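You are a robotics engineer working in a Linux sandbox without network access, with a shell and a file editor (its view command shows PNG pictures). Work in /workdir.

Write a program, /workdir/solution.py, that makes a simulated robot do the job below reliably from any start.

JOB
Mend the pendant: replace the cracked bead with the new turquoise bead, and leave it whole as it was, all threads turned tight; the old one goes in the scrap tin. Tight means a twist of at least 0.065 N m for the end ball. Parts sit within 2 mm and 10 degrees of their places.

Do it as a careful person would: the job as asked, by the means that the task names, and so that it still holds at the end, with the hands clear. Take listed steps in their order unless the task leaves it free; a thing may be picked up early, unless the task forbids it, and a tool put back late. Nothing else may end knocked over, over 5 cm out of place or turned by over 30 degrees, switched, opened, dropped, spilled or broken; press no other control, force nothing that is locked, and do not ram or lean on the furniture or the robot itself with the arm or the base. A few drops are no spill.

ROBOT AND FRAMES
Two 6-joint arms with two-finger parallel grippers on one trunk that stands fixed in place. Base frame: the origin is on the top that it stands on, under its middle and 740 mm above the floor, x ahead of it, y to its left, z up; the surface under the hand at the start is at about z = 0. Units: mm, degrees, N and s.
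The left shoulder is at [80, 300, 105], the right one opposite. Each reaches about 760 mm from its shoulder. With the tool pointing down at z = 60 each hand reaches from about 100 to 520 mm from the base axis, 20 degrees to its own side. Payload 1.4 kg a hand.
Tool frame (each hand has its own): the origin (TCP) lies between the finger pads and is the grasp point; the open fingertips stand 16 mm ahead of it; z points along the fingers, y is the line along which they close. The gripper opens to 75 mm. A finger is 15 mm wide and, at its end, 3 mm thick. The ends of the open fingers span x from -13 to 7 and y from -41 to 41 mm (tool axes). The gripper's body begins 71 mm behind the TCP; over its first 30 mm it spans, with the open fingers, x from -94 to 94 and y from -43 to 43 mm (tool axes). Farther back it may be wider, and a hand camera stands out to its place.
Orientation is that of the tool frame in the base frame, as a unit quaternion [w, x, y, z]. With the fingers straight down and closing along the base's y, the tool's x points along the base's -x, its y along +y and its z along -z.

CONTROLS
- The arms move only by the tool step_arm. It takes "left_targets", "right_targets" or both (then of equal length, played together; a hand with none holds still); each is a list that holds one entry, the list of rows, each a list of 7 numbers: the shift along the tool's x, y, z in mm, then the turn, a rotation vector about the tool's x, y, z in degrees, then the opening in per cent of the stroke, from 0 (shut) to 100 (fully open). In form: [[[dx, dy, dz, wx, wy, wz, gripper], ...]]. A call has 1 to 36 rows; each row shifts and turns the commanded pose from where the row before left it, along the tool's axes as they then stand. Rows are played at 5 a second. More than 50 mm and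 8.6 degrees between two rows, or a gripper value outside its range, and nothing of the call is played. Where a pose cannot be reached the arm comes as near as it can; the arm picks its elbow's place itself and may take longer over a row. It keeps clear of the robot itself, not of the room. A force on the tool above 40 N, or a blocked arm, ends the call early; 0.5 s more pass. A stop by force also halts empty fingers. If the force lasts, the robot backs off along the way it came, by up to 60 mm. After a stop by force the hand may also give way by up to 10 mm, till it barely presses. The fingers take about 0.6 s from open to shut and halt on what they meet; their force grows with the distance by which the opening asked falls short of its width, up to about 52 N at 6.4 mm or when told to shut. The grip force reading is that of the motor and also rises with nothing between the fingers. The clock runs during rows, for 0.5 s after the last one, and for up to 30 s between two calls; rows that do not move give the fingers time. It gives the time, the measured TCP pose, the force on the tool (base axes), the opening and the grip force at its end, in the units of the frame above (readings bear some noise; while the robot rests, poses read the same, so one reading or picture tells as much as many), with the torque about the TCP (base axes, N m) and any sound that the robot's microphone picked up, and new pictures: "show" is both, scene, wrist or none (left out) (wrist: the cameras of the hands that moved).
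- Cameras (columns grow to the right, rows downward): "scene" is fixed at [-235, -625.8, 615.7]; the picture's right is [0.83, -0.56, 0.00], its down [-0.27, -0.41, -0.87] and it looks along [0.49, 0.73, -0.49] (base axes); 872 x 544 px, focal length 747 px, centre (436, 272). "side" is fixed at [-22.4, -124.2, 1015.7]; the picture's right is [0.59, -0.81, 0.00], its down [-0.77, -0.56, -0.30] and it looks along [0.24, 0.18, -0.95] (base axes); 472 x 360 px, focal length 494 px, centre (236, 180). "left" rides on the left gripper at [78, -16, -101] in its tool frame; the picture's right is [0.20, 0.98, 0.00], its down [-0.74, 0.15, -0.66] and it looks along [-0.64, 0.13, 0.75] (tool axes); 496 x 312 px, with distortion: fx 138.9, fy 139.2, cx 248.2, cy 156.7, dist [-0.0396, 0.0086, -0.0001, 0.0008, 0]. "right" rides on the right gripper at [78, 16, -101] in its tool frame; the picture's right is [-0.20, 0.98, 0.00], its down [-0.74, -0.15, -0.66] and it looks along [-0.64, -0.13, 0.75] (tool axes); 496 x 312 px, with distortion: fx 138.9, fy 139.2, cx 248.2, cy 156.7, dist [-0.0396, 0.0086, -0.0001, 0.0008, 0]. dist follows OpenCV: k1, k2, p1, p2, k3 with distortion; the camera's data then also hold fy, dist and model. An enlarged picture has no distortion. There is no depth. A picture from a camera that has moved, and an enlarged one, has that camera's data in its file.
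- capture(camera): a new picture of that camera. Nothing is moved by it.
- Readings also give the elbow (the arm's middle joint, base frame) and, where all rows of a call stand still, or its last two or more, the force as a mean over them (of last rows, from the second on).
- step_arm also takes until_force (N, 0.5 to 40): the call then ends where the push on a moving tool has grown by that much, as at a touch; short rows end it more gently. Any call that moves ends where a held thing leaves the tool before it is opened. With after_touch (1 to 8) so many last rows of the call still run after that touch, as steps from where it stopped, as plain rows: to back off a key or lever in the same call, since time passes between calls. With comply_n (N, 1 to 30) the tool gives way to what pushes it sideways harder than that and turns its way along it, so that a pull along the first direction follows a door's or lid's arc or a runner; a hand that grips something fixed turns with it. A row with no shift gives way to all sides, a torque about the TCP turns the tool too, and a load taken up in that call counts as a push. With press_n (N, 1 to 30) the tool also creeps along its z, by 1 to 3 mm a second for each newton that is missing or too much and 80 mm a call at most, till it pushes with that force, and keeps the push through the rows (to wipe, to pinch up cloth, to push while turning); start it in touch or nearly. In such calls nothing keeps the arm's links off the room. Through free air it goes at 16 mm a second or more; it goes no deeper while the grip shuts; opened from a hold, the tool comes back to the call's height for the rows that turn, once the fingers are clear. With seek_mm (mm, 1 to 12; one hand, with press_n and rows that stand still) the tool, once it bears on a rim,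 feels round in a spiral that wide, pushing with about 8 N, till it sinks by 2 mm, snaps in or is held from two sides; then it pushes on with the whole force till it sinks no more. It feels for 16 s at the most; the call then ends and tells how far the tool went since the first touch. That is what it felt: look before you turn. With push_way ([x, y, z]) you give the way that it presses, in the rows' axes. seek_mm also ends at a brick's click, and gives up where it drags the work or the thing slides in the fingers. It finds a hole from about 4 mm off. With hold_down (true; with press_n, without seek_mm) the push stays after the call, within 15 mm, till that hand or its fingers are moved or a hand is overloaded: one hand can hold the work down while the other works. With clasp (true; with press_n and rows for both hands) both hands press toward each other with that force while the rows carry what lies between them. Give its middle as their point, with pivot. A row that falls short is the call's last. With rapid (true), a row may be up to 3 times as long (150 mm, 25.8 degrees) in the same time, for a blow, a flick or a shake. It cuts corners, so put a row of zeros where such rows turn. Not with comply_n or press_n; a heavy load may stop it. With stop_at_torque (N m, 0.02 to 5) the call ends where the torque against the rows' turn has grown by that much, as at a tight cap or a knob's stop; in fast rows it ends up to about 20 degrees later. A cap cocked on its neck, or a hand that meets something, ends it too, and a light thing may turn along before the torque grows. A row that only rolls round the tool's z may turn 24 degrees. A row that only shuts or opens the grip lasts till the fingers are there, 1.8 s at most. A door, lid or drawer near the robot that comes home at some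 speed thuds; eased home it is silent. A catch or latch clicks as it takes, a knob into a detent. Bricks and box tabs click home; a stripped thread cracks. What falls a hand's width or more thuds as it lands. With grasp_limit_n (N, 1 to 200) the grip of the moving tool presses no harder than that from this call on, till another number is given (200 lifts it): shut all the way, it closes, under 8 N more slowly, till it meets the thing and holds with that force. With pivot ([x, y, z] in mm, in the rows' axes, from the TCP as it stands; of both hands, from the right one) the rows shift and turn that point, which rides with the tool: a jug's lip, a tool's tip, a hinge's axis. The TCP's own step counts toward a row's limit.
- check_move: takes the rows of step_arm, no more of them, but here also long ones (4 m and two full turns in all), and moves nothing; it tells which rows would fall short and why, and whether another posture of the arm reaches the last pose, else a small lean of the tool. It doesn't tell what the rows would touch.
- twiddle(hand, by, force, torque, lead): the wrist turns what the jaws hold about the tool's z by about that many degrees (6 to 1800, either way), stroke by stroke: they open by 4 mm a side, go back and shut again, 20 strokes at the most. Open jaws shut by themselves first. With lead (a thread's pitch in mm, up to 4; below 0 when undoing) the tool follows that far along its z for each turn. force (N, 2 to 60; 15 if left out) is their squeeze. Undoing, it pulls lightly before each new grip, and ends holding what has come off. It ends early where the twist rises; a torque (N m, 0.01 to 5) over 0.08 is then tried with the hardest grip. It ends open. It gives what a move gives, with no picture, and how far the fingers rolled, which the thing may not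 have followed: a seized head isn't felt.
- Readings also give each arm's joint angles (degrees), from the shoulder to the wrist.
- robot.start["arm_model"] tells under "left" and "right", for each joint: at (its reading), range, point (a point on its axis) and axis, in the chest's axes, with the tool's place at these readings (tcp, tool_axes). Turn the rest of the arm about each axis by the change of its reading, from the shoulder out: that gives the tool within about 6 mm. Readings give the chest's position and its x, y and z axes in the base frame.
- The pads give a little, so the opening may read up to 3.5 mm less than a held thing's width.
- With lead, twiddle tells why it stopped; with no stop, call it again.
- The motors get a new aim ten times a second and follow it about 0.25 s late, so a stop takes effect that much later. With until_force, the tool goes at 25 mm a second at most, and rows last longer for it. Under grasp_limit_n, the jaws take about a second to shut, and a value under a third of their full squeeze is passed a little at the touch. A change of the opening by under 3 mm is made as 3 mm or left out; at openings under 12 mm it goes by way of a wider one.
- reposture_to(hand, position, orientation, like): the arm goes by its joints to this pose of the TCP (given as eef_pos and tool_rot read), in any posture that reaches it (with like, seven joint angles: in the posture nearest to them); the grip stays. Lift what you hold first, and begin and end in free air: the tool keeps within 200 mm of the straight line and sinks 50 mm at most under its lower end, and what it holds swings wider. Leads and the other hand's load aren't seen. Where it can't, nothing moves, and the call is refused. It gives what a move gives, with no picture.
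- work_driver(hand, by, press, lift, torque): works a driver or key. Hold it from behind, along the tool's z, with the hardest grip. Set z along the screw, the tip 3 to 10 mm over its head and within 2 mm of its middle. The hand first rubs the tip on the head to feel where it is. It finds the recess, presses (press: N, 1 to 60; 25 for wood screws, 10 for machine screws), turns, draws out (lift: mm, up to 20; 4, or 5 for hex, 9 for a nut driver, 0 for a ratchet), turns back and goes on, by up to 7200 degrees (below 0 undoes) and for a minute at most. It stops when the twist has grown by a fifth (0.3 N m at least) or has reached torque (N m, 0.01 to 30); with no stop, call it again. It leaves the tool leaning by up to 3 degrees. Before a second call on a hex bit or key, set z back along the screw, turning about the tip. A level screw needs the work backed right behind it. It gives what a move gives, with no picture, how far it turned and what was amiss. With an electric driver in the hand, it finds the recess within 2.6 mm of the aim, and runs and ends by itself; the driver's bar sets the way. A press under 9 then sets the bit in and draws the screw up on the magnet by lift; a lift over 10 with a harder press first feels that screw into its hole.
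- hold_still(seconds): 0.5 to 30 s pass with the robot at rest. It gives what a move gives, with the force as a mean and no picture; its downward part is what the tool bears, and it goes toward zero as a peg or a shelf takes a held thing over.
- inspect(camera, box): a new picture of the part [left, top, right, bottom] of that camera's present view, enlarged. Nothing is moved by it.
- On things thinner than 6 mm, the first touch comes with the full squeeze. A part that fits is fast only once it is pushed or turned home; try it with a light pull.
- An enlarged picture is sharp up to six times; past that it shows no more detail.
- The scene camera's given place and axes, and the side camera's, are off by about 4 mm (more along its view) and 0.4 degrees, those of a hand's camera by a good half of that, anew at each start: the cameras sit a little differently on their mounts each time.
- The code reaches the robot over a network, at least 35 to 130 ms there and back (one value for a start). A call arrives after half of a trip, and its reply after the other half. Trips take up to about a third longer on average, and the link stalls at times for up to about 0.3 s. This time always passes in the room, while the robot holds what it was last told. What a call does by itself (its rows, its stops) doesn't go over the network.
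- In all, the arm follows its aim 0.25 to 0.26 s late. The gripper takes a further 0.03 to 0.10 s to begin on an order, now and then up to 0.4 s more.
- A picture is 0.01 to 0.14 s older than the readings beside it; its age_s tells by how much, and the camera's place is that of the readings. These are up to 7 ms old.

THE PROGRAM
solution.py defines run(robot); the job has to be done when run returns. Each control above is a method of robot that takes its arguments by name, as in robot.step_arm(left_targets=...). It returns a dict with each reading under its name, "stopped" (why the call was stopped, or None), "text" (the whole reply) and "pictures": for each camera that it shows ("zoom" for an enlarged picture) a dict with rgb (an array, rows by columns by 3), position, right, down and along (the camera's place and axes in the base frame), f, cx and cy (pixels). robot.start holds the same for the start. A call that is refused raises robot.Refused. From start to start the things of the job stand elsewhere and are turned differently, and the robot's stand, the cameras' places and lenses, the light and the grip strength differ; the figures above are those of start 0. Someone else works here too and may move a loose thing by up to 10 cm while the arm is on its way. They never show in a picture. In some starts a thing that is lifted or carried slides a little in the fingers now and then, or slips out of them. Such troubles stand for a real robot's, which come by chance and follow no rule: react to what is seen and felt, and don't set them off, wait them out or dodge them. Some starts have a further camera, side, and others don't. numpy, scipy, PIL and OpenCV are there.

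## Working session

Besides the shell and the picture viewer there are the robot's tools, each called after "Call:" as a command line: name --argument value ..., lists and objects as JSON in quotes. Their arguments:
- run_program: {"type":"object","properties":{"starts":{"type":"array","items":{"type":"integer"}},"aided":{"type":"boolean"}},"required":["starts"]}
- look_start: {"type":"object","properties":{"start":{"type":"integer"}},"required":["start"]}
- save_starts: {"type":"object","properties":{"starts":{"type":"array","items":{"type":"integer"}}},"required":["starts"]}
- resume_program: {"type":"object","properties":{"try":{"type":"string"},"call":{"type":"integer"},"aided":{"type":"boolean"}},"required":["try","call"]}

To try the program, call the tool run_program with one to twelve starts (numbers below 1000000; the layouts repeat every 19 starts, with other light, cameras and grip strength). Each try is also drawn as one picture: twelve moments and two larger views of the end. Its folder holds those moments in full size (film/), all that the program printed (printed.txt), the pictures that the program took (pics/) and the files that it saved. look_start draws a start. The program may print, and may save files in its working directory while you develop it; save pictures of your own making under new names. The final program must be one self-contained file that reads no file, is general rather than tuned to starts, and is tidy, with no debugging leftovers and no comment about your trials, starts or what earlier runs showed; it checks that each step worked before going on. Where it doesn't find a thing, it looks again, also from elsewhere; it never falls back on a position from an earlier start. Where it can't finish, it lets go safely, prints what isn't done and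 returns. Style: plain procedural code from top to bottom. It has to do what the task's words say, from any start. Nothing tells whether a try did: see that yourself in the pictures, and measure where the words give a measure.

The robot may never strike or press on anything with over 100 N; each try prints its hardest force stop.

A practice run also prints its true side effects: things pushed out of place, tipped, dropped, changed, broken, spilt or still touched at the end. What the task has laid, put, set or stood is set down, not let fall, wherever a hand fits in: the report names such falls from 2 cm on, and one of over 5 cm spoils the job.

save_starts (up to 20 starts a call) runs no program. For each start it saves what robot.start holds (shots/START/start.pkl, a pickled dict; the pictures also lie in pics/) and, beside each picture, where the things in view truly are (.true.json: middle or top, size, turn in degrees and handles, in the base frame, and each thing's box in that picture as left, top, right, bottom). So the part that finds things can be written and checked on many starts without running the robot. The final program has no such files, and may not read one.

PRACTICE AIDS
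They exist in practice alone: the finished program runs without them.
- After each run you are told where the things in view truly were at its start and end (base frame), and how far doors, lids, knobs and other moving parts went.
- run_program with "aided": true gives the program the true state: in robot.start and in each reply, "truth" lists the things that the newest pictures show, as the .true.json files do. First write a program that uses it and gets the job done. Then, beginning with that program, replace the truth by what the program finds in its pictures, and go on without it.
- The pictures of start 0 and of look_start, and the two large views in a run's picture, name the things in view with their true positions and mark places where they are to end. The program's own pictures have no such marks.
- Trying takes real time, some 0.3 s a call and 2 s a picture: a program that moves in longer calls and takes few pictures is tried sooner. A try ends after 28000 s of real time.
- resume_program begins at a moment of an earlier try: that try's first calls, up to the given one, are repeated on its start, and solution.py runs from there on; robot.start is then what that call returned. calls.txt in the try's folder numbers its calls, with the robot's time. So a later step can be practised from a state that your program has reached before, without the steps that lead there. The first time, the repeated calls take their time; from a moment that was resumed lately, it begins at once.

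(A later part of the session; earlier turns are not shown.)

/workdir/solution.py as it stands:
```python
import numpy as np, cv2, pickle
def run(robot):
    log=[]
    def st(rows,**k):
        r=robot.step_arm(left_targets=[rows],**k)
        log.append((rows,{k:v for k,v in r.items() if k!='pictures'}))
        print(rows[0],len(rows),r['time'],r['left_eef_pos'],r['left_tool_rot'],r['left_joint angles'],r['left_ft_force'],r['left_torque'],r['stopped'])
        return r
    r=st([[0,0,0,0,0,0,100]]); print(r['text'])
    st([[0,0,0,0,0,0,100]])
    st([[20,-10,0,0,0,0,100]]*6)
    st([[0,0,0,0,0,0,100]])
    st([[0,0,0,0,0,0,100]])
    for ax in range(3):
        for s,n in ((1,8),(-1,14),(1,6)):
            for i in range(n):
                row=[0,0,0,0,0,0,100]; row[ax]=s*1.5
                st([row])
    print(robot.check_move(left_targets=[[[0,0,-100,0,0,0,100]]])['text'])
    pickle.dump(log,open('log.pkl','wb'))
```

```bash
cd /workdir; d=$(ls -d runs/* | tail -1); ls $d; cat $d/printed.txt | sed 's/, 0, 0, 0, 100//; s/None//' | cut -c1-200
```

```text
calls.txt
film
film.png
log.pkl
pics
printed.txt
solution.py
[0, 0, 0] 1 0.8 [394.1, 296.3, 116.6] [-0.014, -0.002, 1.0, -0.003] [0.4, 25.3, 0.0, 75.8, 80.5, 89.7, 0.6] [-0.4, -0.9, 0.6] [0.04, -0.01, 0.01] 
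time: 0.8
left_eef_pos: [394.1, 296.3, 116.6]
left_tool_rot: [-0.014, -0.002, 1.0, -0.003]
left_ft_force: [-0.4, -0.9, 0.6]
left_mean force: [0.12, -0.13, -0.15]
left_torque: [0.04, -0.01, 0.01]
left_finger_gap: 75.0
left_grip_force: 0.0
left_joint angles: [0.4, 25.3, 0.0, 75.8, 80.5, 89.7, 0.6]
left_elbow: [193.0, 298.8, 344.0]
right_eef_pos: [397.2, -295.8, 120.4]
right_tool_rot: [-0.014, 0.0, 1.0, 0.003]
right_ft_force: [0.8, -0.6, 0.0]
right_mean force: [0.05, -0.15, -0.26]
right_torque: [-0.01, -0.03, 0.0]
right_finger_gap: 75.0
right_grip_force: 0.0
right_joint angles: [0.5, 26.1, 0.0, 73.7, 81.7, 89.6, 0.4]
right_elbow: [195.8, -299.0, 342.0]
left joints allow a turn about the tool's z of: [120.0, -120.0]
chest position: [0.0, -0.1, 105.0]
chest axes: [[1.0, 0.0, 0.0], [0.0, 1.0, 0.0], [0.0, 0.0, 1.0]]
[0, 0, 0] 1 1.7 [394.1, 296.3, 116.6] [-0.014, -0.002, 1.0, -0.003] [0.4, 25.3, 0.0, 75.8, 80.5, 89.7, 0.6] [-0.8, 0.5, 0.4] [0.02, -0.02, -0.03] 
[20, -10, 0] 6 3.5 [276.7, 236.8, 120.3] [-0.013, 0.0, 1.0, -0.003] [13.3, 0.5, 0.0, 105.5, 75.4, 89.4, 13.2] [1.7, -0.6, -0.2] [0.0, -0.02, -0.02] 
[0, 0, 0] 1 4.3 [276.7, 236.8, 120.3] [-0.013, 0.001, 1.0, -0.003] [13.3, 0.5, 0.0, 105.5, 75.4, 89.4, 13.2] [0.3, 0.0, -0.2] [0.04, 0.01, -0.03] 
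[0, 0, 0] 1 5.1 [276.6, 236.8, 120.3] [-0.013, 0.001, 1.0, -0.003] [13.3, 0.5, 0.0, 105.5, 75.4, 89.4, 13.2] [0.7, -1.2, -0.5] [-0.01, 0.02, 0.0] 
[1.5, 0, 0] 1 6.0 [274.9, 236.5, 119.7] [-0.014, 0.0, 1.0, -0.002] [13.4, 0.2, 0.0, 105.9, 75.4, 89.4, 13.4] [0.3, -0.2, 0.1] [0.0, 0.01, 0.02] 
[1.5, 0, 0] 1 6.8 [274.1, 236.5, 120.3] [-0.013, 0.0, 1.0, -0.003] [13.4, -0.1, 0.0, 106.1, 75.4, 89.4, 13.4] [1.2, -0.1, 1.2] [-0.01, -0.01, -0.03] 
[1.5, 0, 0] 1 7.7 [272.4, 236.2, 119.7] [-0.014, 0.0, 1.0, -0.002] [13.6, -0.3, 0.0, 106.5, 75.4, 89.4, 13.6] [2.2, 0.6, 0.4] [0.02, 0.04, 0.01] 
[1.5, 0, 0] 1 8.5 [271.5, 236.5, 120.2] [-0.013, 0.0, 1.0, -0.003] [13.6, -0.7, 0.0, 106.7, 75.4, 89.4, 13.6] [1.1, -0.6, -0.6] [-0.02, -0.01, -0.02] 
[1.5, 0, 0] 1 9.3 [269.8, 236.0, 119.9] [-0.013, 0.0, 1.0, -0.003] [13.7, -1.0, 0.0, 107.0, 75.4, 89.4, 13.8] [0.6, 0.5, 0.2] [-0.01, -0.04, 0.01] 
[1.5, 0, 0] 1 10.1 [268.5, 236.4, 119.8] [-0.014, 0.0, 1.0, -0.002] [13.7, -1.2, 0.0, 107.3, 75.4, 89.4, 13.7] [0.7, -0.2, 0.5] [-0.04, -0.02, -0.01] 
[1.5, 0, 0] 1 11.0 [267.3, 235.8, 120.4] [-0.012, 0.0, 1.0, -0.003] [13.9, -1.6, 0.0, 107.5, 75.4, 89.4, 13.9] [1.4, 0.0, 1.0] [0.0, -0.03, 0.0] 
[1.5, 0, 0] 1 11.8 [265.8, 236.0, 121.0] [-0.011, 0.0, 1.0, -0.003] [14.0, -2.0, 0.0, 107.7, 75.5, 89.4, 14.0] [0.5, -0.6, 0.0] [-0.02, 0.0, 0.0] 
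[-1.5, 0, 0] 1 12.7 [266.0, 236.2, 121.0] [-0.011, -0.001, 1.0, -0.003] [13.9, -2.0, 0.0, 107.7, 75.5, 89.4, 14.0] [0.3, -0.5, 0.3] [0.01, -0.02, -0.02] 
[-1.5, 0, 0] 1 13.5 [266.0, 235.9, 121.1] [-0.011, 0.0, 1.0, -0.003] [14.0, -1.9, 0.0, 107.7, 75.5, 89.4, 14.0] [-0.6, 0.7, -0.6] [0.01, -0.02, 0.0] 
[-1.5, 0, 0] 1 14.3 [266.2, 236.4, 120.7] [-0.012, -0.001, 1.0, -0.003] [13.8, -1.8, 0.0, 107.6, 75.5, 89.4, 14.0] [-0.8, -0.7, -0.7] [-0.01, -0.03, -0.01] 
[-1.5, 0, 0] 1 15.1 [266.6, 236.5, 120.1] [-0.015, -0.002, 1.0, -0.002] [13.8, -1.5, 0.0, 107.6, 75.5, 89.4, 14.0] [-0.7, -0.2, -2.1] [0.0, -0.01, 0.0] 
[-1.5, 0, 0] 1 16.0 [268.4, 236.5, 120.2] [-0.014, -0.002, 1.0, -0.002] [13.7, -1.2, 0.0, 107.2, 75.5, 89.4, 14.0] [-0.1, -0.2, -1.0] [-0.02, 0.0, 0.03] 
[-1.5, 0, 0] 1 16.8 [268.5, 236.4, 119.9] [-0.015, -0.002, 1.0, -0.002] [13.8, -1.1, 0.0, 107.1, 75.5, 89.4, 14.0] [-1.1, 0.2, -1.5] [0.03, 0.01, -0.02] 
[-1.5, 0, 0] 1 17.6 [269.1, 236.2, 119.5] [-0.017, -0.003, 1.0, -0.002] [13.7, -0.8, 0.0, 107.0, 75.5, 89.4, 13.9] [-0.2, 1.2, -0.2] [0.01, 0.02, -0.01] 
[-1.5, 0, 0] 1 18.5 [270.6, 236.3, 118.8] [-0.017, -0.003, 1.0, -0.001] [13.6, -0.3, 0.0, 106.7, 75.6, 89.4, 13.9] [-0.6, 0.0, -0.8] [-0.03, -0.02, 0.01] 
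[-1.5, 0, 0] 1 19.3 [273.0, 236.5, 119.5] [-0.017, -0.003, 1.0, -0.002] [13.5, 0.0, 0.0, 106.2, 75.6, 89.4, 13.8] [-0.1, -0.6, -0.9] [0.01, -0.01, -0.02] 
[-1.5, 0, 0] 1 20.1 [274.3, 236.7, 119.3] [-0.017, -0.003, 1.0, -0.001] [13.3, 0.3, 0.0, 106.0, 75.6, 89.4, 13.7] [-1.7, -0.4, -1.0] [0.0, -0.01, 0.04] 
[-1.5, 0, 0] 1 20.9 [275.8, 236.5, 119.5] [-0.017, -0.003, 1.0, -0.001] [13.3, 0.7, 0.0, 105.6, 75.6, 89.4, 13.7] [-0.4, 0.6, -1.2] [0.0, -0.01, 0.01] 
[-1.5, 0, 0] 1 21.8 [276.9, 236.1, 119.1] [-0.017, -0.003, 1.0, -0.001] [13.3, 0.9, 0.0, 105.4, 75.6, 89.4, 13.7] [-0.9, 0.0, -1.3] [0.01, 0.01, -0.01] 
[-1.5, 0, 0] 1 22.6 [277.8, 236.3, 118.9] [-0.018, -0.003, 1.0, -0.001] [13.2, 1.2, 0.0, 105.1, 75.6, 89.4, 13.6] [-0.5, 0.3, -1.1] [0.01, -0.01, 0.03] 
[-1.5, 0, 0] 1 23.5 [280.1, 236.6, 119.0] [-0.017, -0.003, 1.0, -0.001] [13.1, 1.6, 0.0, 104.7, 75.6, 89.4, 13.5] [0.0, -0.1, 0.3] [0.03, -0.04, -0.02] 
[1.5, 0, 0] 1 24.3 [280.0, 236.4, 119.0] [-0.017, -0.003, 1.0, -0.001] [13.2, 1.6, 0.0, 104.8, 75.5, 89.4, 13.5] [-0.6, -0.5, 0.2] [0.02, 0.01, 0.02] 
[1.5, 0, 0] 1 25.1 [279.9, 236.3, 119.0] [-0.017, -0.003, 1.0, -0.001] [13.2, 1.6, 0.0, 104.8, 75.5, 89.4, 13.5] [0.9, -0.2, 0.3] [-0.03, 0.03, 0.0] 
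[1.5, 0, 0] 1 25.9 [279.4, 235.8, 119.1] [-0.017, -0.002, 1.0, -0.002] [13.3, 1.4, 0.0, 104.8, 75.5, 89.4, 13.5] [0.7, -1.0, 0.7] [0.0, -0.02, 0.0] 
[1.5, 0, 0] 1 26.8 [279.0, 236.1, 119.6] [-0.016, -0.002, 1.0, -0.002] [13.3, 1.2, 0.0, 105.0, 75.5, 89.4, 13.5] [0.6, 0.1, 0.9] [-0.02, -0.01, -0.02] 
[1.5, 0, 0] 1 27.6 [277.0, 236.3, 119.4] [-0.016, -0.001, 1.0, -0.002] [13.3, 0.8, 0.0, 105.4, 75.5, 89.4, 13.5] [0.4, -0.1, -1.2] [0.03, 0.02, -0.01] 
[1.5, 0, 0] 1 28.5 [275.5, 236.4, 119.8] [-0.015, -0.001, 1.0, -0.002] [13.4, 0.4, 0.0, 105.7, 75.5, 89.4, 13.5] [0.5, 0.1, 0.1] [0.02, 0.0, -0.03] 
[0, 1.5, 0] 1 29.3 [275.9, 237.1, 119.9] [-0.015, -0.003, 1.0, -0.002] [13.2, 0.4, 0.0, 105.7, 75.5, 89.4, 13.4] [0.7, -0.7, 0.3] [0.0, 0.0, 0.02] 
[0, 1.5, 0] 1 30.1 [275.7, 237.5, 119.6] [-0.016, -0.003, 1.0, -0.002] [13.1, 0.4, 0.0, 105.8, 75.5, 89.4, 13.4] [0.0, -0.8, 1.2] [-0.02, -0.02, 0.01] 
[0, 1.5, 0] 1 31.0 [275.9, 239.3, 119.5] [-0.016, -0.003, 1.0, -0.002] [12.8, 0.4, 0.0, 105.8, 75.5, 89.4, 13.1] [0.2, 0.1, 0.4] [0.03, 0.03, 0.0] 
[0, 1.5, 0] 1 31.8 [275.9, 240.4, 119.2] [-0.016, -0.003, 1.0, -0.002] [12.5, 0.4, 0.0, 105.9, 75.4, 89.4, 12.9] [0.9, -0.5, 0.9] [0.0, 0.03, 0.02] 
[0, 1.5, 0] 1 32.6 [276.2, 241.6, 119.3] [-0.016, -0.003, 1.0, -0.002] [12.3, 0.4, 0.0, 105.8, 75.5, 89.4, 12.6] [0.6, -0.3, 0.4] [0.0, 0.01, 0.02] 
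[0, 1.5, 0] 1 33.5 [276.1, 242.7, 119.9] [-0.014, -0.003, 1.0, -0.002] [12.0, 0.2, 0.0, 105.9, 75.5, 89.4, 12.3] [0.4, -0.6, -0.2] [0.0, -0.03, 0.03] 
[0, 1.5, 0] 1 34.3 [275.6, 244.7, 119.3] [-0.015, -0.003, 1.0, -0.002] [11.6, 0.1, 0.0, 106.1, 75.4, 89.4, 12.0] [1.5, 0.1, 0.7] [-0.01, 0.0, 0.03] 
[0, 1.5, 0] 1 35.2 [275.8, 245.6, 119.8] [-0.014, -0.004, 1.0, -0.002] [11.4, 0.0, 0.0, 106.1, 75.5, 89.4, 11.8] [0.0, 0.2, 0.2] [-0.01, -0.01, -0.01] 
[0, -1.5, 0] 1 36.0 [275.8, 245.6, 119.8] [-0.014, -0.004, 1.0, -0.002] [11.4, 0.0, 0.0, 106.1, 75.4, 89.4, 11.8] [0.2, -1.2, 0.0] [-0.01, 0.02, -0.01] 
[0, -1.5, 0] 1 36.9 [275.4, 245.3, 119.6] [-0.015, -0.003, 1.0, -0.002] [11.5, 0.0, 0.0, 106.2, 75.4, 89.4, 11.8] [0.3, 0.2, -0.5] [0.01, -0.03, -0.01] 
[0, -1.5, 0] 1 37.7 [275.5, 244.9, 119.7] [-0.015, -0.002, 1.0, -0.002] [11.6, 0.0, 0.0, 106.2, 75.4, 89.4, 11.8] [-0.5, -0.1, -0.2] [0.0, 0.01, -0.02] 
[0, -1.5, 0] 1 38.5 [275.2, 243.6, 119.7] [-0.015, -0.001, 1.0, -0.002] [11.9, 0.0, 0.0, 106.2, 75.5, 89.4, 12.0] [-0.1, -0.7, -0.1] [0.03, -0.01, -0.03] 
[0, -1.5, 0] 1 39.4 [274.7, 241.4, 119.9] [-0.015, 0.0, 1.0, -0.002] [12.4, 0.0, 0.0, 106.2, 75.5, 89.4, 12.4] [0.5, 1.0, -0.3] [0.0, -0.03, 0.01] 
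[0, -1.5, 0] 1 40.2 [274.3, 240.5, 119.9] [-0.015, 0.0, 1.0, -0.002] [12.6, 0.0, 0.0, 106.2, 75.5, 89.4, 12.6] [-0.5, 1.0, 0.5] [0.04, 0.01, 0.01] 
[0, -1.5, 0] 1 41.1 [274.2, 239.0, 119.6] [-0.015, 0.0, 1.0, -0.002] [12.9, 0.0, 0.0, 106.2, 75.5, 89.4, 12.9] [-0.9, 0.0, -0.8] [0.02, -0.02, 0.02] 
[0, -1.5, 0] 1 41.9 [273.8, 237.1, 119.8] [-0.015, 0.0, 1.0, -0.002] [13.4, 0.0, 0.0, 106.1, 75.5, 89.4, 13.4] [-0.2, 1.4, -1.1] [-0.01, 0.0, -0.02] 
[0, -1.5, 0] 1 42.8 [273.4, 235.6, 119.7] [-0.015, 0.0, 1.0, -0.002] [13.7, -0.1, 0.0, 106.2, 75.5, 89.4, 13.7] [0.1, 0.1, 0.1] [0.01, 0.0, 0.01] 
[0, -1.5, 0] 1 43.7 [273.0, 234.2, 119.8] [-0.015, 0.0, 1.0, -0.002] [14.0, -0.1, 0.0, 106.2, 75.5, 89.4, 14.0] [0.1, 0.7, -0.2] [0.0, 0.0, -0.02] 
[0, -1.5, 0] 1 44.5 [273.0, 233.5, 119.9] [-0.015, 0.0, 1.0, -0.002] [14.1, -0.1, 0.0, 106.1, 75.5, 89.4, 14.1] [-0.2, 0.6, 0.1] [0.02, 0.0, -0.04] 
[0, -1.5, 0] 1 45.3 [272.5, 232.0, 119.8] [-0.015, 0.0, 1.0, -0.002] [14.5, 0.0, 0.0, 106.1, 75.5, 89.4, 14.5] [-1.0, 1.0, -0.9] [-0.05, 0.01, -0.01] 
[0, -1.5, 0] 1 46.2 [272.7, 231.0, 120.3] [-0.015, 0.0, 1.0, -0.002] [14.6, 0.0, 0.0, 106.0, 75.5, 89.4, 14.6] [-0.6, 0.4, -0.5] [0.01, 0.03, -0.05] 
[0, -1.5, 0] 1 47.0 [272.1, 229.0, 119.6] [-0.016, 0.0, 1.0, -0.002] [15.1, 0.2, 0.0, 106.0, 75.5, 89.4, 15.1] [-1.8, 1.4, -1.0] [0.02, 0.0, -0.07] 
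[0, 1.5, 0] 1 47.8 [272.6, 229.5, 119.6] [-0.016, -0.001, 1.0, -0.002] [14.9, 0.2, 0.0, 106.0, 75.5, 89.4, 15.1] [-0.7, 0.1, -0.4] [0.0, 0.0, 0.03] 
[0, 1.5, 0] 1 48.7 [272.8, 230.0, 119.6] [-0.016, -0.002, 1.0, -0.002] [14.8, 0.2, 0.0, 106.0, 75.5, 89.4, 15.0] [0.5, 0.3, -0.5] [-0.01, 0.0, 0.01] 
[0, 1.5, 0] 1 49.5 [273.0, 230.6, 119.5] [-0.015, -0.003, 1.0, -0.002] [14.7, 0.2, 0.0, 106.0, 75.5, 89.4, 14.9] [0.0, 0.3, -0.2] [-0.04, 0.0, 0.0] 
[0, 1.5, 0] 1 50.3 [273.4, 232.4, 119.8] [-0.015, -0.003, 1.0, -0.002] [14.3, 0.2, 0.0, 106.0, 75.5, 89.4, 14.6] [-1.0, -0.1, -0.1] [0.03, 0.01, 0.03] 
[0, 1.5, 0] 1 51.2 [273.7, 233.9, 119.8] [-0.016, -0.003, 1.0, -0.002] [13.9, 0.2, 0.0, 106.0, 75.5, 89.4, 14.3] [0.1, 0.1, -0.2] [0.0, -0.05, -0.02] 
[0, 1.5, 0] 1 52.0 [274.2, 235.2, 119.7] [-0.015, -0.003, 1.0, -0.002] [13.7, 0.2, 0.0, 106.0, 75.5, 89.4, 14.0] [0.0, -1.0, -0.4] [0.01, 0.0, 0.02] 
[0, 0, 1.5] 1 52.8 [274.2, 235.2, 119.7] [-0.015, -0.003, 1.0, -0.002] [13.7, 0.2, 0.0, 106.0, 75.5, 89.4, 14.0] [0.5, -0.2, -0.4] [0.02, 0.0, -0.01] 
[0, 0, 1.5] 1 53.7 [274.3, 235.7, 118.5] [-0.015, -0.003, 1.0, -0.002] [13.5, 0.2, 0.0, 106.2, 75.2, 89.4, 13.9] [-0.1, -0.8, 0.2] [0.01, 0.01, 0.01] 
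[0, 0, 1.5] 1 54.5 [274.0, 235.5, 117.0] [-0.015, -0.003, 1.0, -0.002] [13.6, 0.2, 0.0, 106.6, 74.9, 89.4, 13.9] [0.9, 0.3, 0.4] [0.01, 0.02, 0.01] 
[0, 0, 1.5] 1 55.3 [274.7, 235.6, 115.5] [-0.014, -0.003, 1.0, -0.002] [13.6, 0.2, 0.0, 106.8, 74.5, 89.4, 13.8] [-0.2, -0.2, 0.5] [-0.01, -0.01, -0.02] 
[0, 0, 1.5] 1 56.2 [273.8, 235.7, 113.9] [-0.015, -0.003, 1.0, -0.002] [13.6, 0.2, 0.0, 107.3, 74.1, 89.4, 13.9] [1.2, -0.7, 1.3] [-0.02, 0.01, 0.01] 
[0, 0, 1.5] 1 57.0 [274.6, 235.7, 112.9] [-0.014, -0.003, 1.0, -0.002] [13.5, 0.2, 0.0, 107.4, 73.8, 89.4, 13.8] [0.2, -0.2, 0.0] [0.02, 0.04, -0.01] 
[0, 0, 1.5] 1 57.8 [273.9, 235.7, 111.3] [-0.015, -0.003, 1.0, -0.002] [13.6, 0.2, 0.0, 107.9, 73.5, 89.4, 13.9] [0.2, -0.3, -0.5] [0.0, 0.02, 0.03] 
[0, 0, 1.5] 1 58.7 [274.3, 235.4, 109.8] [-0.013, -0.002, 1.0, -0.002] [13.6, 0.2, 0.0, 108.2, 73.1, 89.4, 13.9] [0.1, 0.0, 1.0] [-0.02, -0.03, 0.02] 
[0, 0, -1.5] 1 59.5 [274.2, 235.5, 109.9] [-0.014, -0.003, 1.0, -0.002] [13.6, 0.2, 0.0, 108.2, 73.1, 89.4, 13.9] [-0.4, 0.0, -0.3] [-0.01, -0.01, 0.04] 
[0, 0, -1.5] 1 60.3 [273.2, 235.9, 110.0] [-0.016, -0.003, 1.0, -0.002] [13.6, 0.2, 0.0, 108.2, 73.3, 89.4, 13.8] [-0.7, -1.0, 0.1] [0.0, 0.0, 0.04] 
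[0, 0, -1.5] 1 61.2 [272.5, 235.9, 110.5] [-0.017, -0.002, 1.0, -0.001] [13.6, 0.2, 0.0, 108.1, 73.6, 89.4, 13.9] [0.3, -0.3, -0.3] [0.0, 0.0, -0.02] 
[0, 0, -1.5] 1 62.0 [272.9, 236.2, 112.1] [-0.017, -0.003, 1.0, -0.001] [13.5, 0.2, 0.0, 107.7, 73.9, 89.4, 13.8] [-1.4, 0.1, -1.0] [0.03, -0.02, 0.0] 
[0, 0, -1.5] 1 62.8 [273.5, 235.8, 114.1] [-0.016, -0.003, 1.0, -0.002] [13.5, 0.2, 0.0, 107.3, 74.3, 89.4, 13.8] [-0.1, 0.4, -0.2] [-0.01, -0.03, -0.03] 
[0, 0, -1.5] 1 63.7 [273.7, 236.0, 115.2] [-0.016, -0.003, 1.0, -0.002] [13.5, 0.2, 0.0, 107.0, 74.5, 89.4, 13.8] [-0.7, -0.3, -1.4] [0.02, 0.0, 0.0] 
[0, 0, -1.5] 1 64.5 [272.7, 235.8, 115.4] [-0.018, -0.003, 1.0, -0.001] [13.6, 0.2, 0.0, 107.0, 74.7, 89.4, 13.8] [-0.5, -0.3, 0.2] [-0.02, -0.01, 0.03] 
[0, 0, -1.5] 1 65.3 [272.4, 235.9, 116.6] [-0.018, -0.002, 1.0, -0.001] [13.6, 0.2, 0.0, 106.7, 75.1, 89.4, 13.8] [-0.2, -0.1, -1.1] [0.01, -0.02, -0.01] 
[0, 0, -1.5] 1 66.2 [273.4, 235.2, 119.2] [-0.017, -0.002, 1.0, -0.002] [13.7, 0.2, 0.0, 106.1, 75.5, 89.4, 13.9] [-0.7, 0.3, -1.4] [-0.01, 0.01, -0.04] 
[0, 0, -1.5] 1 67.0 [274.2, 235.5, 121.1] [-0.015, -0.003, 1.0, -0.002] [13.6, 0.2, 0.0, 105.7, 75.8, 89.4, 13.8] [0.1, -0.4, -0.2] [0.0, -0.01, 0.02] 
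[0, 0, -1.5] 1 67.9 [274.0, 235.6, 122.3] [-0.016, -0.003, 1.0, -0.002] [13.6, 0.2, 0.0, 105.4, 76.1, 89.4, 13.8] [-0.1, 0.1, -0.3] [0.02, 0.01, 0.0] 
[0, 0, -1.5] 1 68.7 [274.4, 235.7, 123.4] [-0.016, -0.003, 1.0, -0.002] [13.5, 0.2, 0.0, 105.1, 76.3, 89.4, 13.8] [0.1, 0.5, -0.6] [0.0, -0.02, -0.02] 
[0, 0, -1.5] 1 69.5 [273.9, 236.0, 124.4] [-0.016, -0.003, 1.0, -0.002] [13.5, 0.2, 0.0, 104.9, 76.7, 89.4, 13.8] [0.0, -0.2, -0.4] [0.02, -0.01, -0.02] 
[0, 0, -1.5] 1 70.4 [274.3, 235.8, 126.6] [-0.015, -0.003, 1.0, -0.002] [13.5, 0.2, 0.0, 104.4, 77.1, 89.4, 13.8] [-0.5, -0.1, 0.5] [0.01, -0.04, 0.0] 
[0, 0, 1.5] 1 71.2 [274.4, 235.8, 126.6] [-0.015, -0.003, 1.0, -0.002] [13.5, 0.2, 0.0, 104.4, 77.1, 89.4, 13.8] [-0.9, -0.3, -0.5] [-0.04, -0.01, 0.04] 
[0, 0, 1.5] 1 72.1 [274.5, 235.7, 126.5] [-0.015, -0.003, 1.0, -0.002] [13.6, 0.2, 0.0, 104.4, 77.0, 89.4, 13.8] [0.8, -0.2, -0.5] [0.01, -0.02, 0.02] 
[0, 0, 1.5] 1 72.9 [275.5, 235.4, 126.3] [-0.013, -0.003, 1.0, -0.003] [13.5, 0.2, 0.0, 104.4, 76.8, 89.4, 13.8] [0.5, -0.3, 0.3] [0.02, -0.02, 0.02] 
[0, 0, 1.5] 1 73.7 [274.9, 235.5, 124.8] [-0.014, -0.003, 1.0, -0.002] [13.5, 0.2, 0.0, 104.8, 76.5, 89.4, 13.8] [0.4, -0.9, 0.4] [0.0, 0.01, -0.02] 
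[0, 0, 1.5] 1 74.6 [274.8, 235.5, 123.2] [-0.014, -0.002, 1.0, -0.002] [13.6, 0.2, 0.0, 105.1, 76.2, 89.4, 13.8] [0.1, -0.9, 0.7] [-0.01, -0.01, 0.03] 
[0, 0, 1.5] 1 75.4 [274.9, 235.5, 122.1] [-0.013, -0.002, 1.0, -0.002] [13.6, 0.2, 0.0, 105.4, 75.9, 89.4, 13.8] [0.6, -0.4, 0.3] [0.0, 0.05, -0.01] 
left hand would fall short: row 1 (row 1: joint 4 at its end (1 is at the shoulder); short by 47.0 mm and 0.0 degrees; no clear posture reaches the last pose from here; it does with the tool turned by
```

```bash
cd /workdir; cat > kin.py <<'EOF'
import numpy as np, pickle, json, glob
from scipy.spatial.transform import Rotation as Rot
def quat(q): return Rot.from_quat([q[1],q[2],q[3],q[0]]).as_matrix()
def fk(model,q):
    p=np.array(model['tcp'],float); R=np.array(model['tool_axes'],float).T
    for j in (6,5,4,3,1,0):
        a=np.array(model['axis'][j]); a=a/np.linalg.norm(a); o=np.array(model['point'][j])
        M=Rot.from_rotvec(a*np.radians(q[j]-model['at'][j])).as_matrix()
        p=o+M@(p-o); R=M@R
    return p+[0,0,105],R
def truth(i):
    d={}
    for f in glob.glob(f'shots/{i}/pics/*.true.json'):
        for o in json.load(open(f))['things']:
            if 'centre' in o: d[o['name']]=o
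    return d
def start(i): return pickle.load(open(f'shots/{i}/start.pkl','rb'))
EOF
python3 -c "
from kin import *
np.set_printoptions(precision=3,suppress=True,linewidth=200)
for i in range(0,19,3):
    s=start(i)
    for h in ('left','right'):
        R=quat(s[h+'_tool_rot']);c=s['pictures'][h]
        print(i,h,R.T@(c['position']-s[h+'_eef_pos']),R.T@c['along'],R.T@c['right'],c['f'],c['cx'],c['cy'])
s=start(0)
for h in ('left','right'):
    m=s['arm_model'][h]
    print(fk(m,[0,0,0,90,90,90,0]))
log=pickle.load(open('runs/003_start0/log.pkl','rb'))
for rows,r in log[::15]:
    p,R=fk(s['arm_model']['left'],r['left_joint angles']); print(p-r['left_eef_pos'], np.degrees(Rot.from_matrix(R@quat(r['left_tool_rot']).T).as_rotvec()))
import cv2
ims=[]
for i in range(12):
    s=start(i); im=s['pictures']['left']['rgb'][110:200,180:320]
    ims.append(cv2.resize(im,None,fx=3,fy=3,interpolation=cv2.INTER_CUBIC))
cv2.imwrite('tmp/a.png',np.vstack([np.hstack(ims[k:k+4]) for k in (0,4,8)])[:,:,::-1])
"
```

```text
0 left [  77.898  -15.702 -100.166] [-0.644  0.133  0.754] [ 0.202  0.979 -0.001] 138.9 248.2 156.7
0 right [  77.844   16.109 -100.465] [-0.644 -0.133  0.754] [-0.203  0.979 -0.001] 138.9 248.2 156.7
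3 left [ 77.664 -17.218 -99.85 ] [-0.642  0.132  0.755] [ 0.202  0.979 -0.   ] 138.9 248.2 156.7
3 right [  78.649   15.506 -100.274] [-0.643 -0.133  0.754] [-0.204  0.979 -0.   ] 138.9 248.2 156.7
6 left [  79.114  -16.31  -100.344] [-0.643  0.134  0.754] [ 0.203  0.979 -0.001] 138.9 248.2 156.7
6 right [  78.491   16.598 -100.452] [-0.643 -0.132  0.754] [-0.202  0.979 -0.   ] 138.9 248.2 156.7
9 left [ 78.001 -14.901 -99.792] [-0.644  0.132  0.753] [0.203 0.979 0.002] 138.9 248.2 156.7
9 right [  77.547   15.952 -100.126] [-0.644 -0.134  0.753] [-0.202  0.979  0.001] 138.9 248.2 156.7
12 left [  77.311  -16.205 -100.384] [-0.642  0.134  0.755] [ 0.204  0.979 -0.   ] 138.9 248.2 156.7
12 right [  77.783   15.654 -100.551] [-0.642 -0.131  0.755] [-0.201  0.98  -0.001] 138.9 248.2 156.7
15 left [  78.139  -17.646 -100.143] [-0.642  0.135  0.755] [ 0.205  0.979 -0.001] 138.9 248.2 156.7
15 right [  78.823   15.708 -100.505] [-0.644 -0.131  0.754] [-0.202  0.979 -0.003] 138.9 248.2 156.7
18 left [ 78.884 -15.488 -99.968] [-0.642  0.132  0.755] [ 0.201  0.98  -0.   ] 138.9 248.2 156.7
18 right [  78.301   16.603 -100.346] [-0.642 -0.134  0.755] [-0.204  0.979  0.   ] 138.9 248.2 156.7
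(array([280.99 , 300.021, 188.754]), array([[-1., -0.,  0.],
       [-0.,  1.,  0.],
       [-0., -0., -1.]]))
(array([ 281.072, -299.95 ,  188.784]), array([[-1., -0.,  0.],
       [-0.,  1., -0.],
       [-0.,  0., -1.]]))
[ 0.002  0.056 -0.133] [ 0.059 -0.004 -0.024]
[0.291 0.166 0.115] [0.075 0.028 0.093]
[-0.204 -0.127 -0.132] [ 0.04  -0.044 -0.019]
[-0.335  0.048 -0.377] [0.009 0.068 0.011]
[-0.332 -0.045 -0.174] [ 0.054  0.073 -0.034]
[ 0.251  0.131 -0.095] [-0.02  -0.078 -0.131]
```

View /workdir/tmp/a.png

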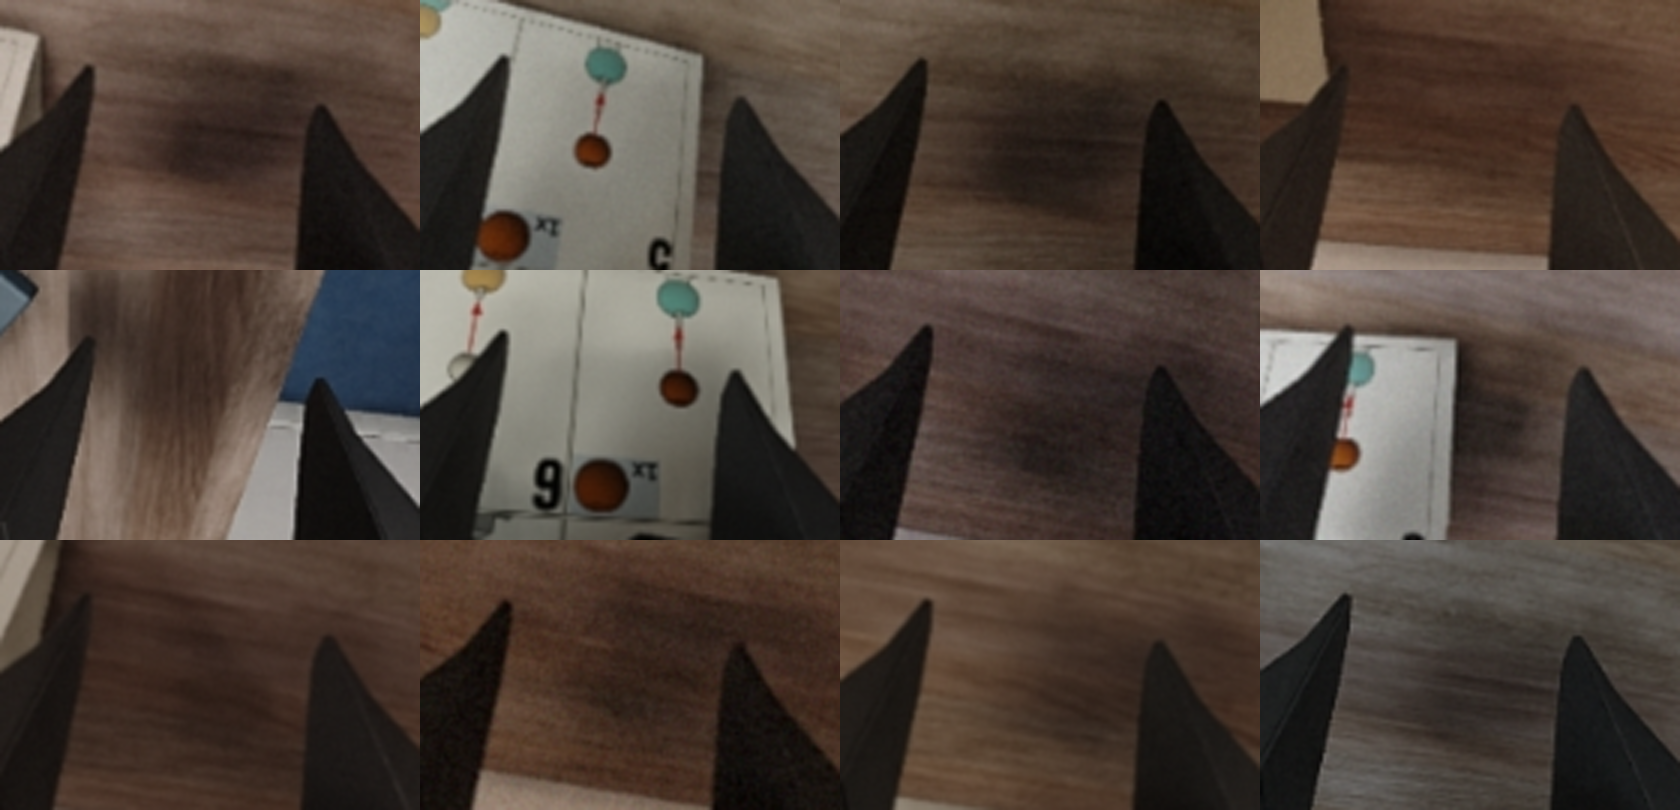

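```bash
cd /workdir; cat > dev.py <<'EOF'
import numpy as np, cv2, pickle
from scipy.spatial.transform import Rotation as Rot
np.set_printoptions(precision=2,suppress=True,linewidth=200)
BASE={'left':np.array([60.,300,0]),'right':np.array([60.,-300,0])}
def quat(q): return Rot.from_quat([q[1],q[2],q[3],q[0]]).as_matrix()
def down(yaw,tilt=0): return Rot.from_euler('ZY',[yaw,-tilt],degrees=True).as_matrix()@np.diag([-1.,1,-1])
def azim(h,p): return np.degrees(np.arctan2(p[1]-BASE[h][1],p[0]-BASE[h][0]))
def proj(c,p):
    d=np.array(p,float)-c['position']
    return np.array([c['cx']+c['f']*d@c['right']/(d@c['along']), c['cy']+c['f']*d@c['down']/(d@c['along'])])
G={'left':100,'right':100}
class S: last=None; robot=None; log=[]; n=0
def init(robot): S.robot=robot; S.last=robot.start; G.update({h:robot.start[h+'_finger_gap']/.75 if robot.start[h+'_grip_force']<2 else 0 for h in G}); G.update({h:min(100,G[h]) for h in G})
def pose(h): return np.array(S.last[h+'_eef_pos']),quat(S.last[h+'_tool_rot'])
def call(name,**k):
    r=getattr(S.robot,name)(**k); S.n+=1
    if 'time' in r: S.last=r
    S.log.append((name,k,r)); return r
def show(h,tag=''):
    r=S.last; print(S.n,tag,r['time'],r[h+'_eef_pos'],r[h+'_joint angles'],'F',r[h+'_ft_force'],'T',r[h+'_torque'],'gap',r[h+'_finger_gap'],r[h+'_grip_force'],r['stopped'] or '')
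def rows_to(h,p,R,step=25,turn=6):
    p0,R0=pose(h); w=Rot.from_matrix(R0.T@R).as_rotvec()
    n=int(max(1,np.ceil(np.linalg.norm(p-p0)/step),np.ceil(np.degrees(np.linalg.norm(w))/turn)))
    out=[]
    for i in range(n):
        Ri=R0@Rot.from_rotvec(w*i/n).as_matrix()
        out.append([*map(float,Ri.T@(p-p0)/n),*map(float,np.degrees(w)/n),G[h]])
    return out
def move(h,p,R,it=1,tol=.6,step=25,**k):
    p=np.array(p,float)
    for i in range(it):
        if i and np.linalg.norm(pose(h)[0]-p)<tol: break
        rows=rows_to(h,p,R,step)
        for j in range(0,len(rows),36): r=call('step_arm',**{h+'_targets':[rows[j:j+36]]},**k)
def grip(h,g,**k):
    G[h]=g; return call('step_arm',**{h+'_targets':[[[0,0,0,0,0,0,g]]*2]},**k)
def zoom(cam,u,z=6):
    W,H={'scene':(872,544),'side':(472,360)}.get(cam,(496,312))
    w,h=W/z,H/z
    l=int(np.clip(u[0]-w/2,0,W-w));t=int(np.clip(u[1]-h/2,0,H-h))
    return call('inspect',camera=cam,box=[l,t,int(l+w),int(t+h)])['pictures']['zoom']
def truth(r=None): return {t['name']:t for t in (r or S.robot.start)['truth'] if 'centre' in t}
def save(): pickle.dump(S.log,open('log.pkl','wb'))
EOF
cat > exp.py <<'EOF'
def run(robot):
    init(robot); T=truth(); h='left'
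    c=np.array(T['end ball']['centre']); sc=robot.start['pictures']['scene']
    zoom(h,(248,150),4)
    R=down(azim(h,c))
    p,R0=pose(h)
    move(h,[280,250,165],R0); show(h)
    zoom('scene',proj(sc,pose(h)[0]),6)
    move(h,[c[0],c[1],170],R,3); show(h)
    call('capture',camera=h)
    zoom(h,(248,135),4)
    zoom('scene',proj(sc,c),5)
    grip(h,0); show(h)
    zoom(h,(248,135),6)
    zoom('scene',proj(sc,c+[0,0,20]),6)
    grip(h,30); show(h)
    zoom(h,(248,135),6)
    move('right',[280,-150,160],down(30),2)
    cam=call('capture',camera='right')
    save()
EOF
cat dev.py exp.py > solution.py
```

```text
(no output)
```

Call:
run_program --starts '[2]' --aided true

```text
start 2: the program ran to its end; ended at 13 s after 17 calls; force stops 0; side effects: none; picture: runs/004_start2/film.png
truly, at the start (base frame, mm): pendant clamp middle [144.0, 61.0, 63.0], turned -111.0 degrees; onyx bead middle [144.0, 61.0, 66.0], turned -111.0 degrees; spacer bead middle [144.0, 61.0, 79.0], turned -111.0 degrees; turquoise bead middle [242.0, 165.0, 16.0], turned -121.0 degrees; amber bead middle [144.0, 61.0, 112.0], turned -111.0 degrees; end ball middle [144.0, 61.0, 126.0], turned -111.0 degrees; cracked bead middle [144.0, 61.0, 94.0], turned -111.0 degrees; scrap tin top [283.0, -64.0, 4.0], turned -179.0 degrees; bead tray middle [270.0, 190.0, 7.0], turned -90.0 degrees; scrap tin middle [283.0, -64.0, 9.0], turned -179.0 degrees; leaflet middle [513.0, -74.0, 133.0], turned -106.0 degrees
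truly, at the end (base frame, mm): pendant clamp middle [144.0, 61.0, 63.0], turned -111.0 degrees; onyx bead middle [144.0, 61.0, 66.0], turned -111.0 degrees; spacer bead middle [144.0, 61.0, 79.0], turned -111.0 degrees; turquoise bead middle [242.0, 165.0, 16.0], turned -121.0 degrees; amber bead middle [144.0, 61.0, 112.0], turned -111.0 degrees; end ball middle [144.0, 61.0, 126.0], turned -111.0 degrees; cracked bead middle [144.0, 61.0, 94.0], turned -111.0 degrees; scrap tin top [283.0, -64.0, 4.0], turned -179.0 degrees; scrap tin middle [283.0, -64.0, 9.0], turned -179.0 degrees; bead tray middle [270.0, 190.0, 7.0], turned -90.0 degrees; leaflet middle [513.0, -74.0, 133.0], turned -106.0 degrees
2  1.9 [283.1, 249.6, 163.5] [10.4, 0.9, 0.0, 95.0, 84.6, 89.6, 10.5] F [1.1, -0.2, 1.1] T [-0.02, -0.02, -0.01] gap 75.1 0.1 
6  6.6 [143.1, 61.4, 170.3] [70.8, 6.3, 0.0, 87.6, 86.3, 90.0, 0.1] F [0.0, 0.0, 0.3] T [0.01, 0.0, 0.02] gap 75.1 0.2 
10  8.2 [143.3, 61.4, 170.3] [70.7, 6.3, 0.0, 87.6, 86.3, 90.0, -0.1] F [0.3, 0.4, -0.3] T [0.0, -0.01, -0.01] gap 0.0 39.5 
13  9.6 [143.5, 61.5, 170.3] [70.7, 6.3, 0.0, 87.6, 86.3, 90.0, -0.1] F [0.0, 1.1, -0.5] T [0.0, 0.02, 0.0] gap 22.0 0.0
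```

```bash
cd /workdir; cat > mont.py <<'EOF'
import sys,glob,cv2,numpy as np,os
# usage: mont.py rundir cols width pattern-or-numbers...
d=sys.argv[1]; d=sorted(glob.glob('runs/*'))[-1] if d=='last' else (d if os.path.isdir(d) else sorted(glob.glob(f'runs/{d}*'))[-1])
cols=int(sys.argv[2]); W=int(sys.argv[3]); fs=[]
for a in sys.argv[4:]:
    if '-' in a:
        lo,hi=map(int,a.split('-'))
        for n in range(lo,hi+1): fs+=sorted(glob.glob(f'{d}/pics/{n:03d}_*.png'))
    else: fs+=sorted(glob.glob(f'{d}/pics/{int(a):03d}_*.png'))
H=int(W*312/496); ims=[]
for f in fs:
    im=cv2.imread(f); s=min(W/im.shape[1],H/im.shape[0]); im=cv2.resize(im,None,fx=s,fy=s,interpolation=cv2.INTER_AREA if s<1 else cv2.INTER_CUBIC)
    o=np.zeros((H,W,3),np.uint8); o[:im.shape[0],:im.shape[1]]=im[:H,:W]; cv2.putText(o,os.path.basename(f)[:-4],(4,16),0,.5,(0,255,255),1); ims.append(o)
while len(ims)%cols: ims.append(ims[0]*0)
cv2.imwrite('tmp/a.png',np.vstack([np.hstack(ims[k:k+cols]) for k in range(0,len(ims),cols)]))
EOF
d=$(ls -d runs/* | tail -1); ls $d/pics | grep png | tr '\n' ' '; python3 mont.py last 3 600 1-30
```

```text
000_left.png 000_right.png 000_scene.png 000_side.png 001_zoom.png 003_zoom.png 008_left.png 009_zoom.png 010_zoom.png 012_zoom.png 013_zoom.png 015_zoom.png 019_right.png 
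```

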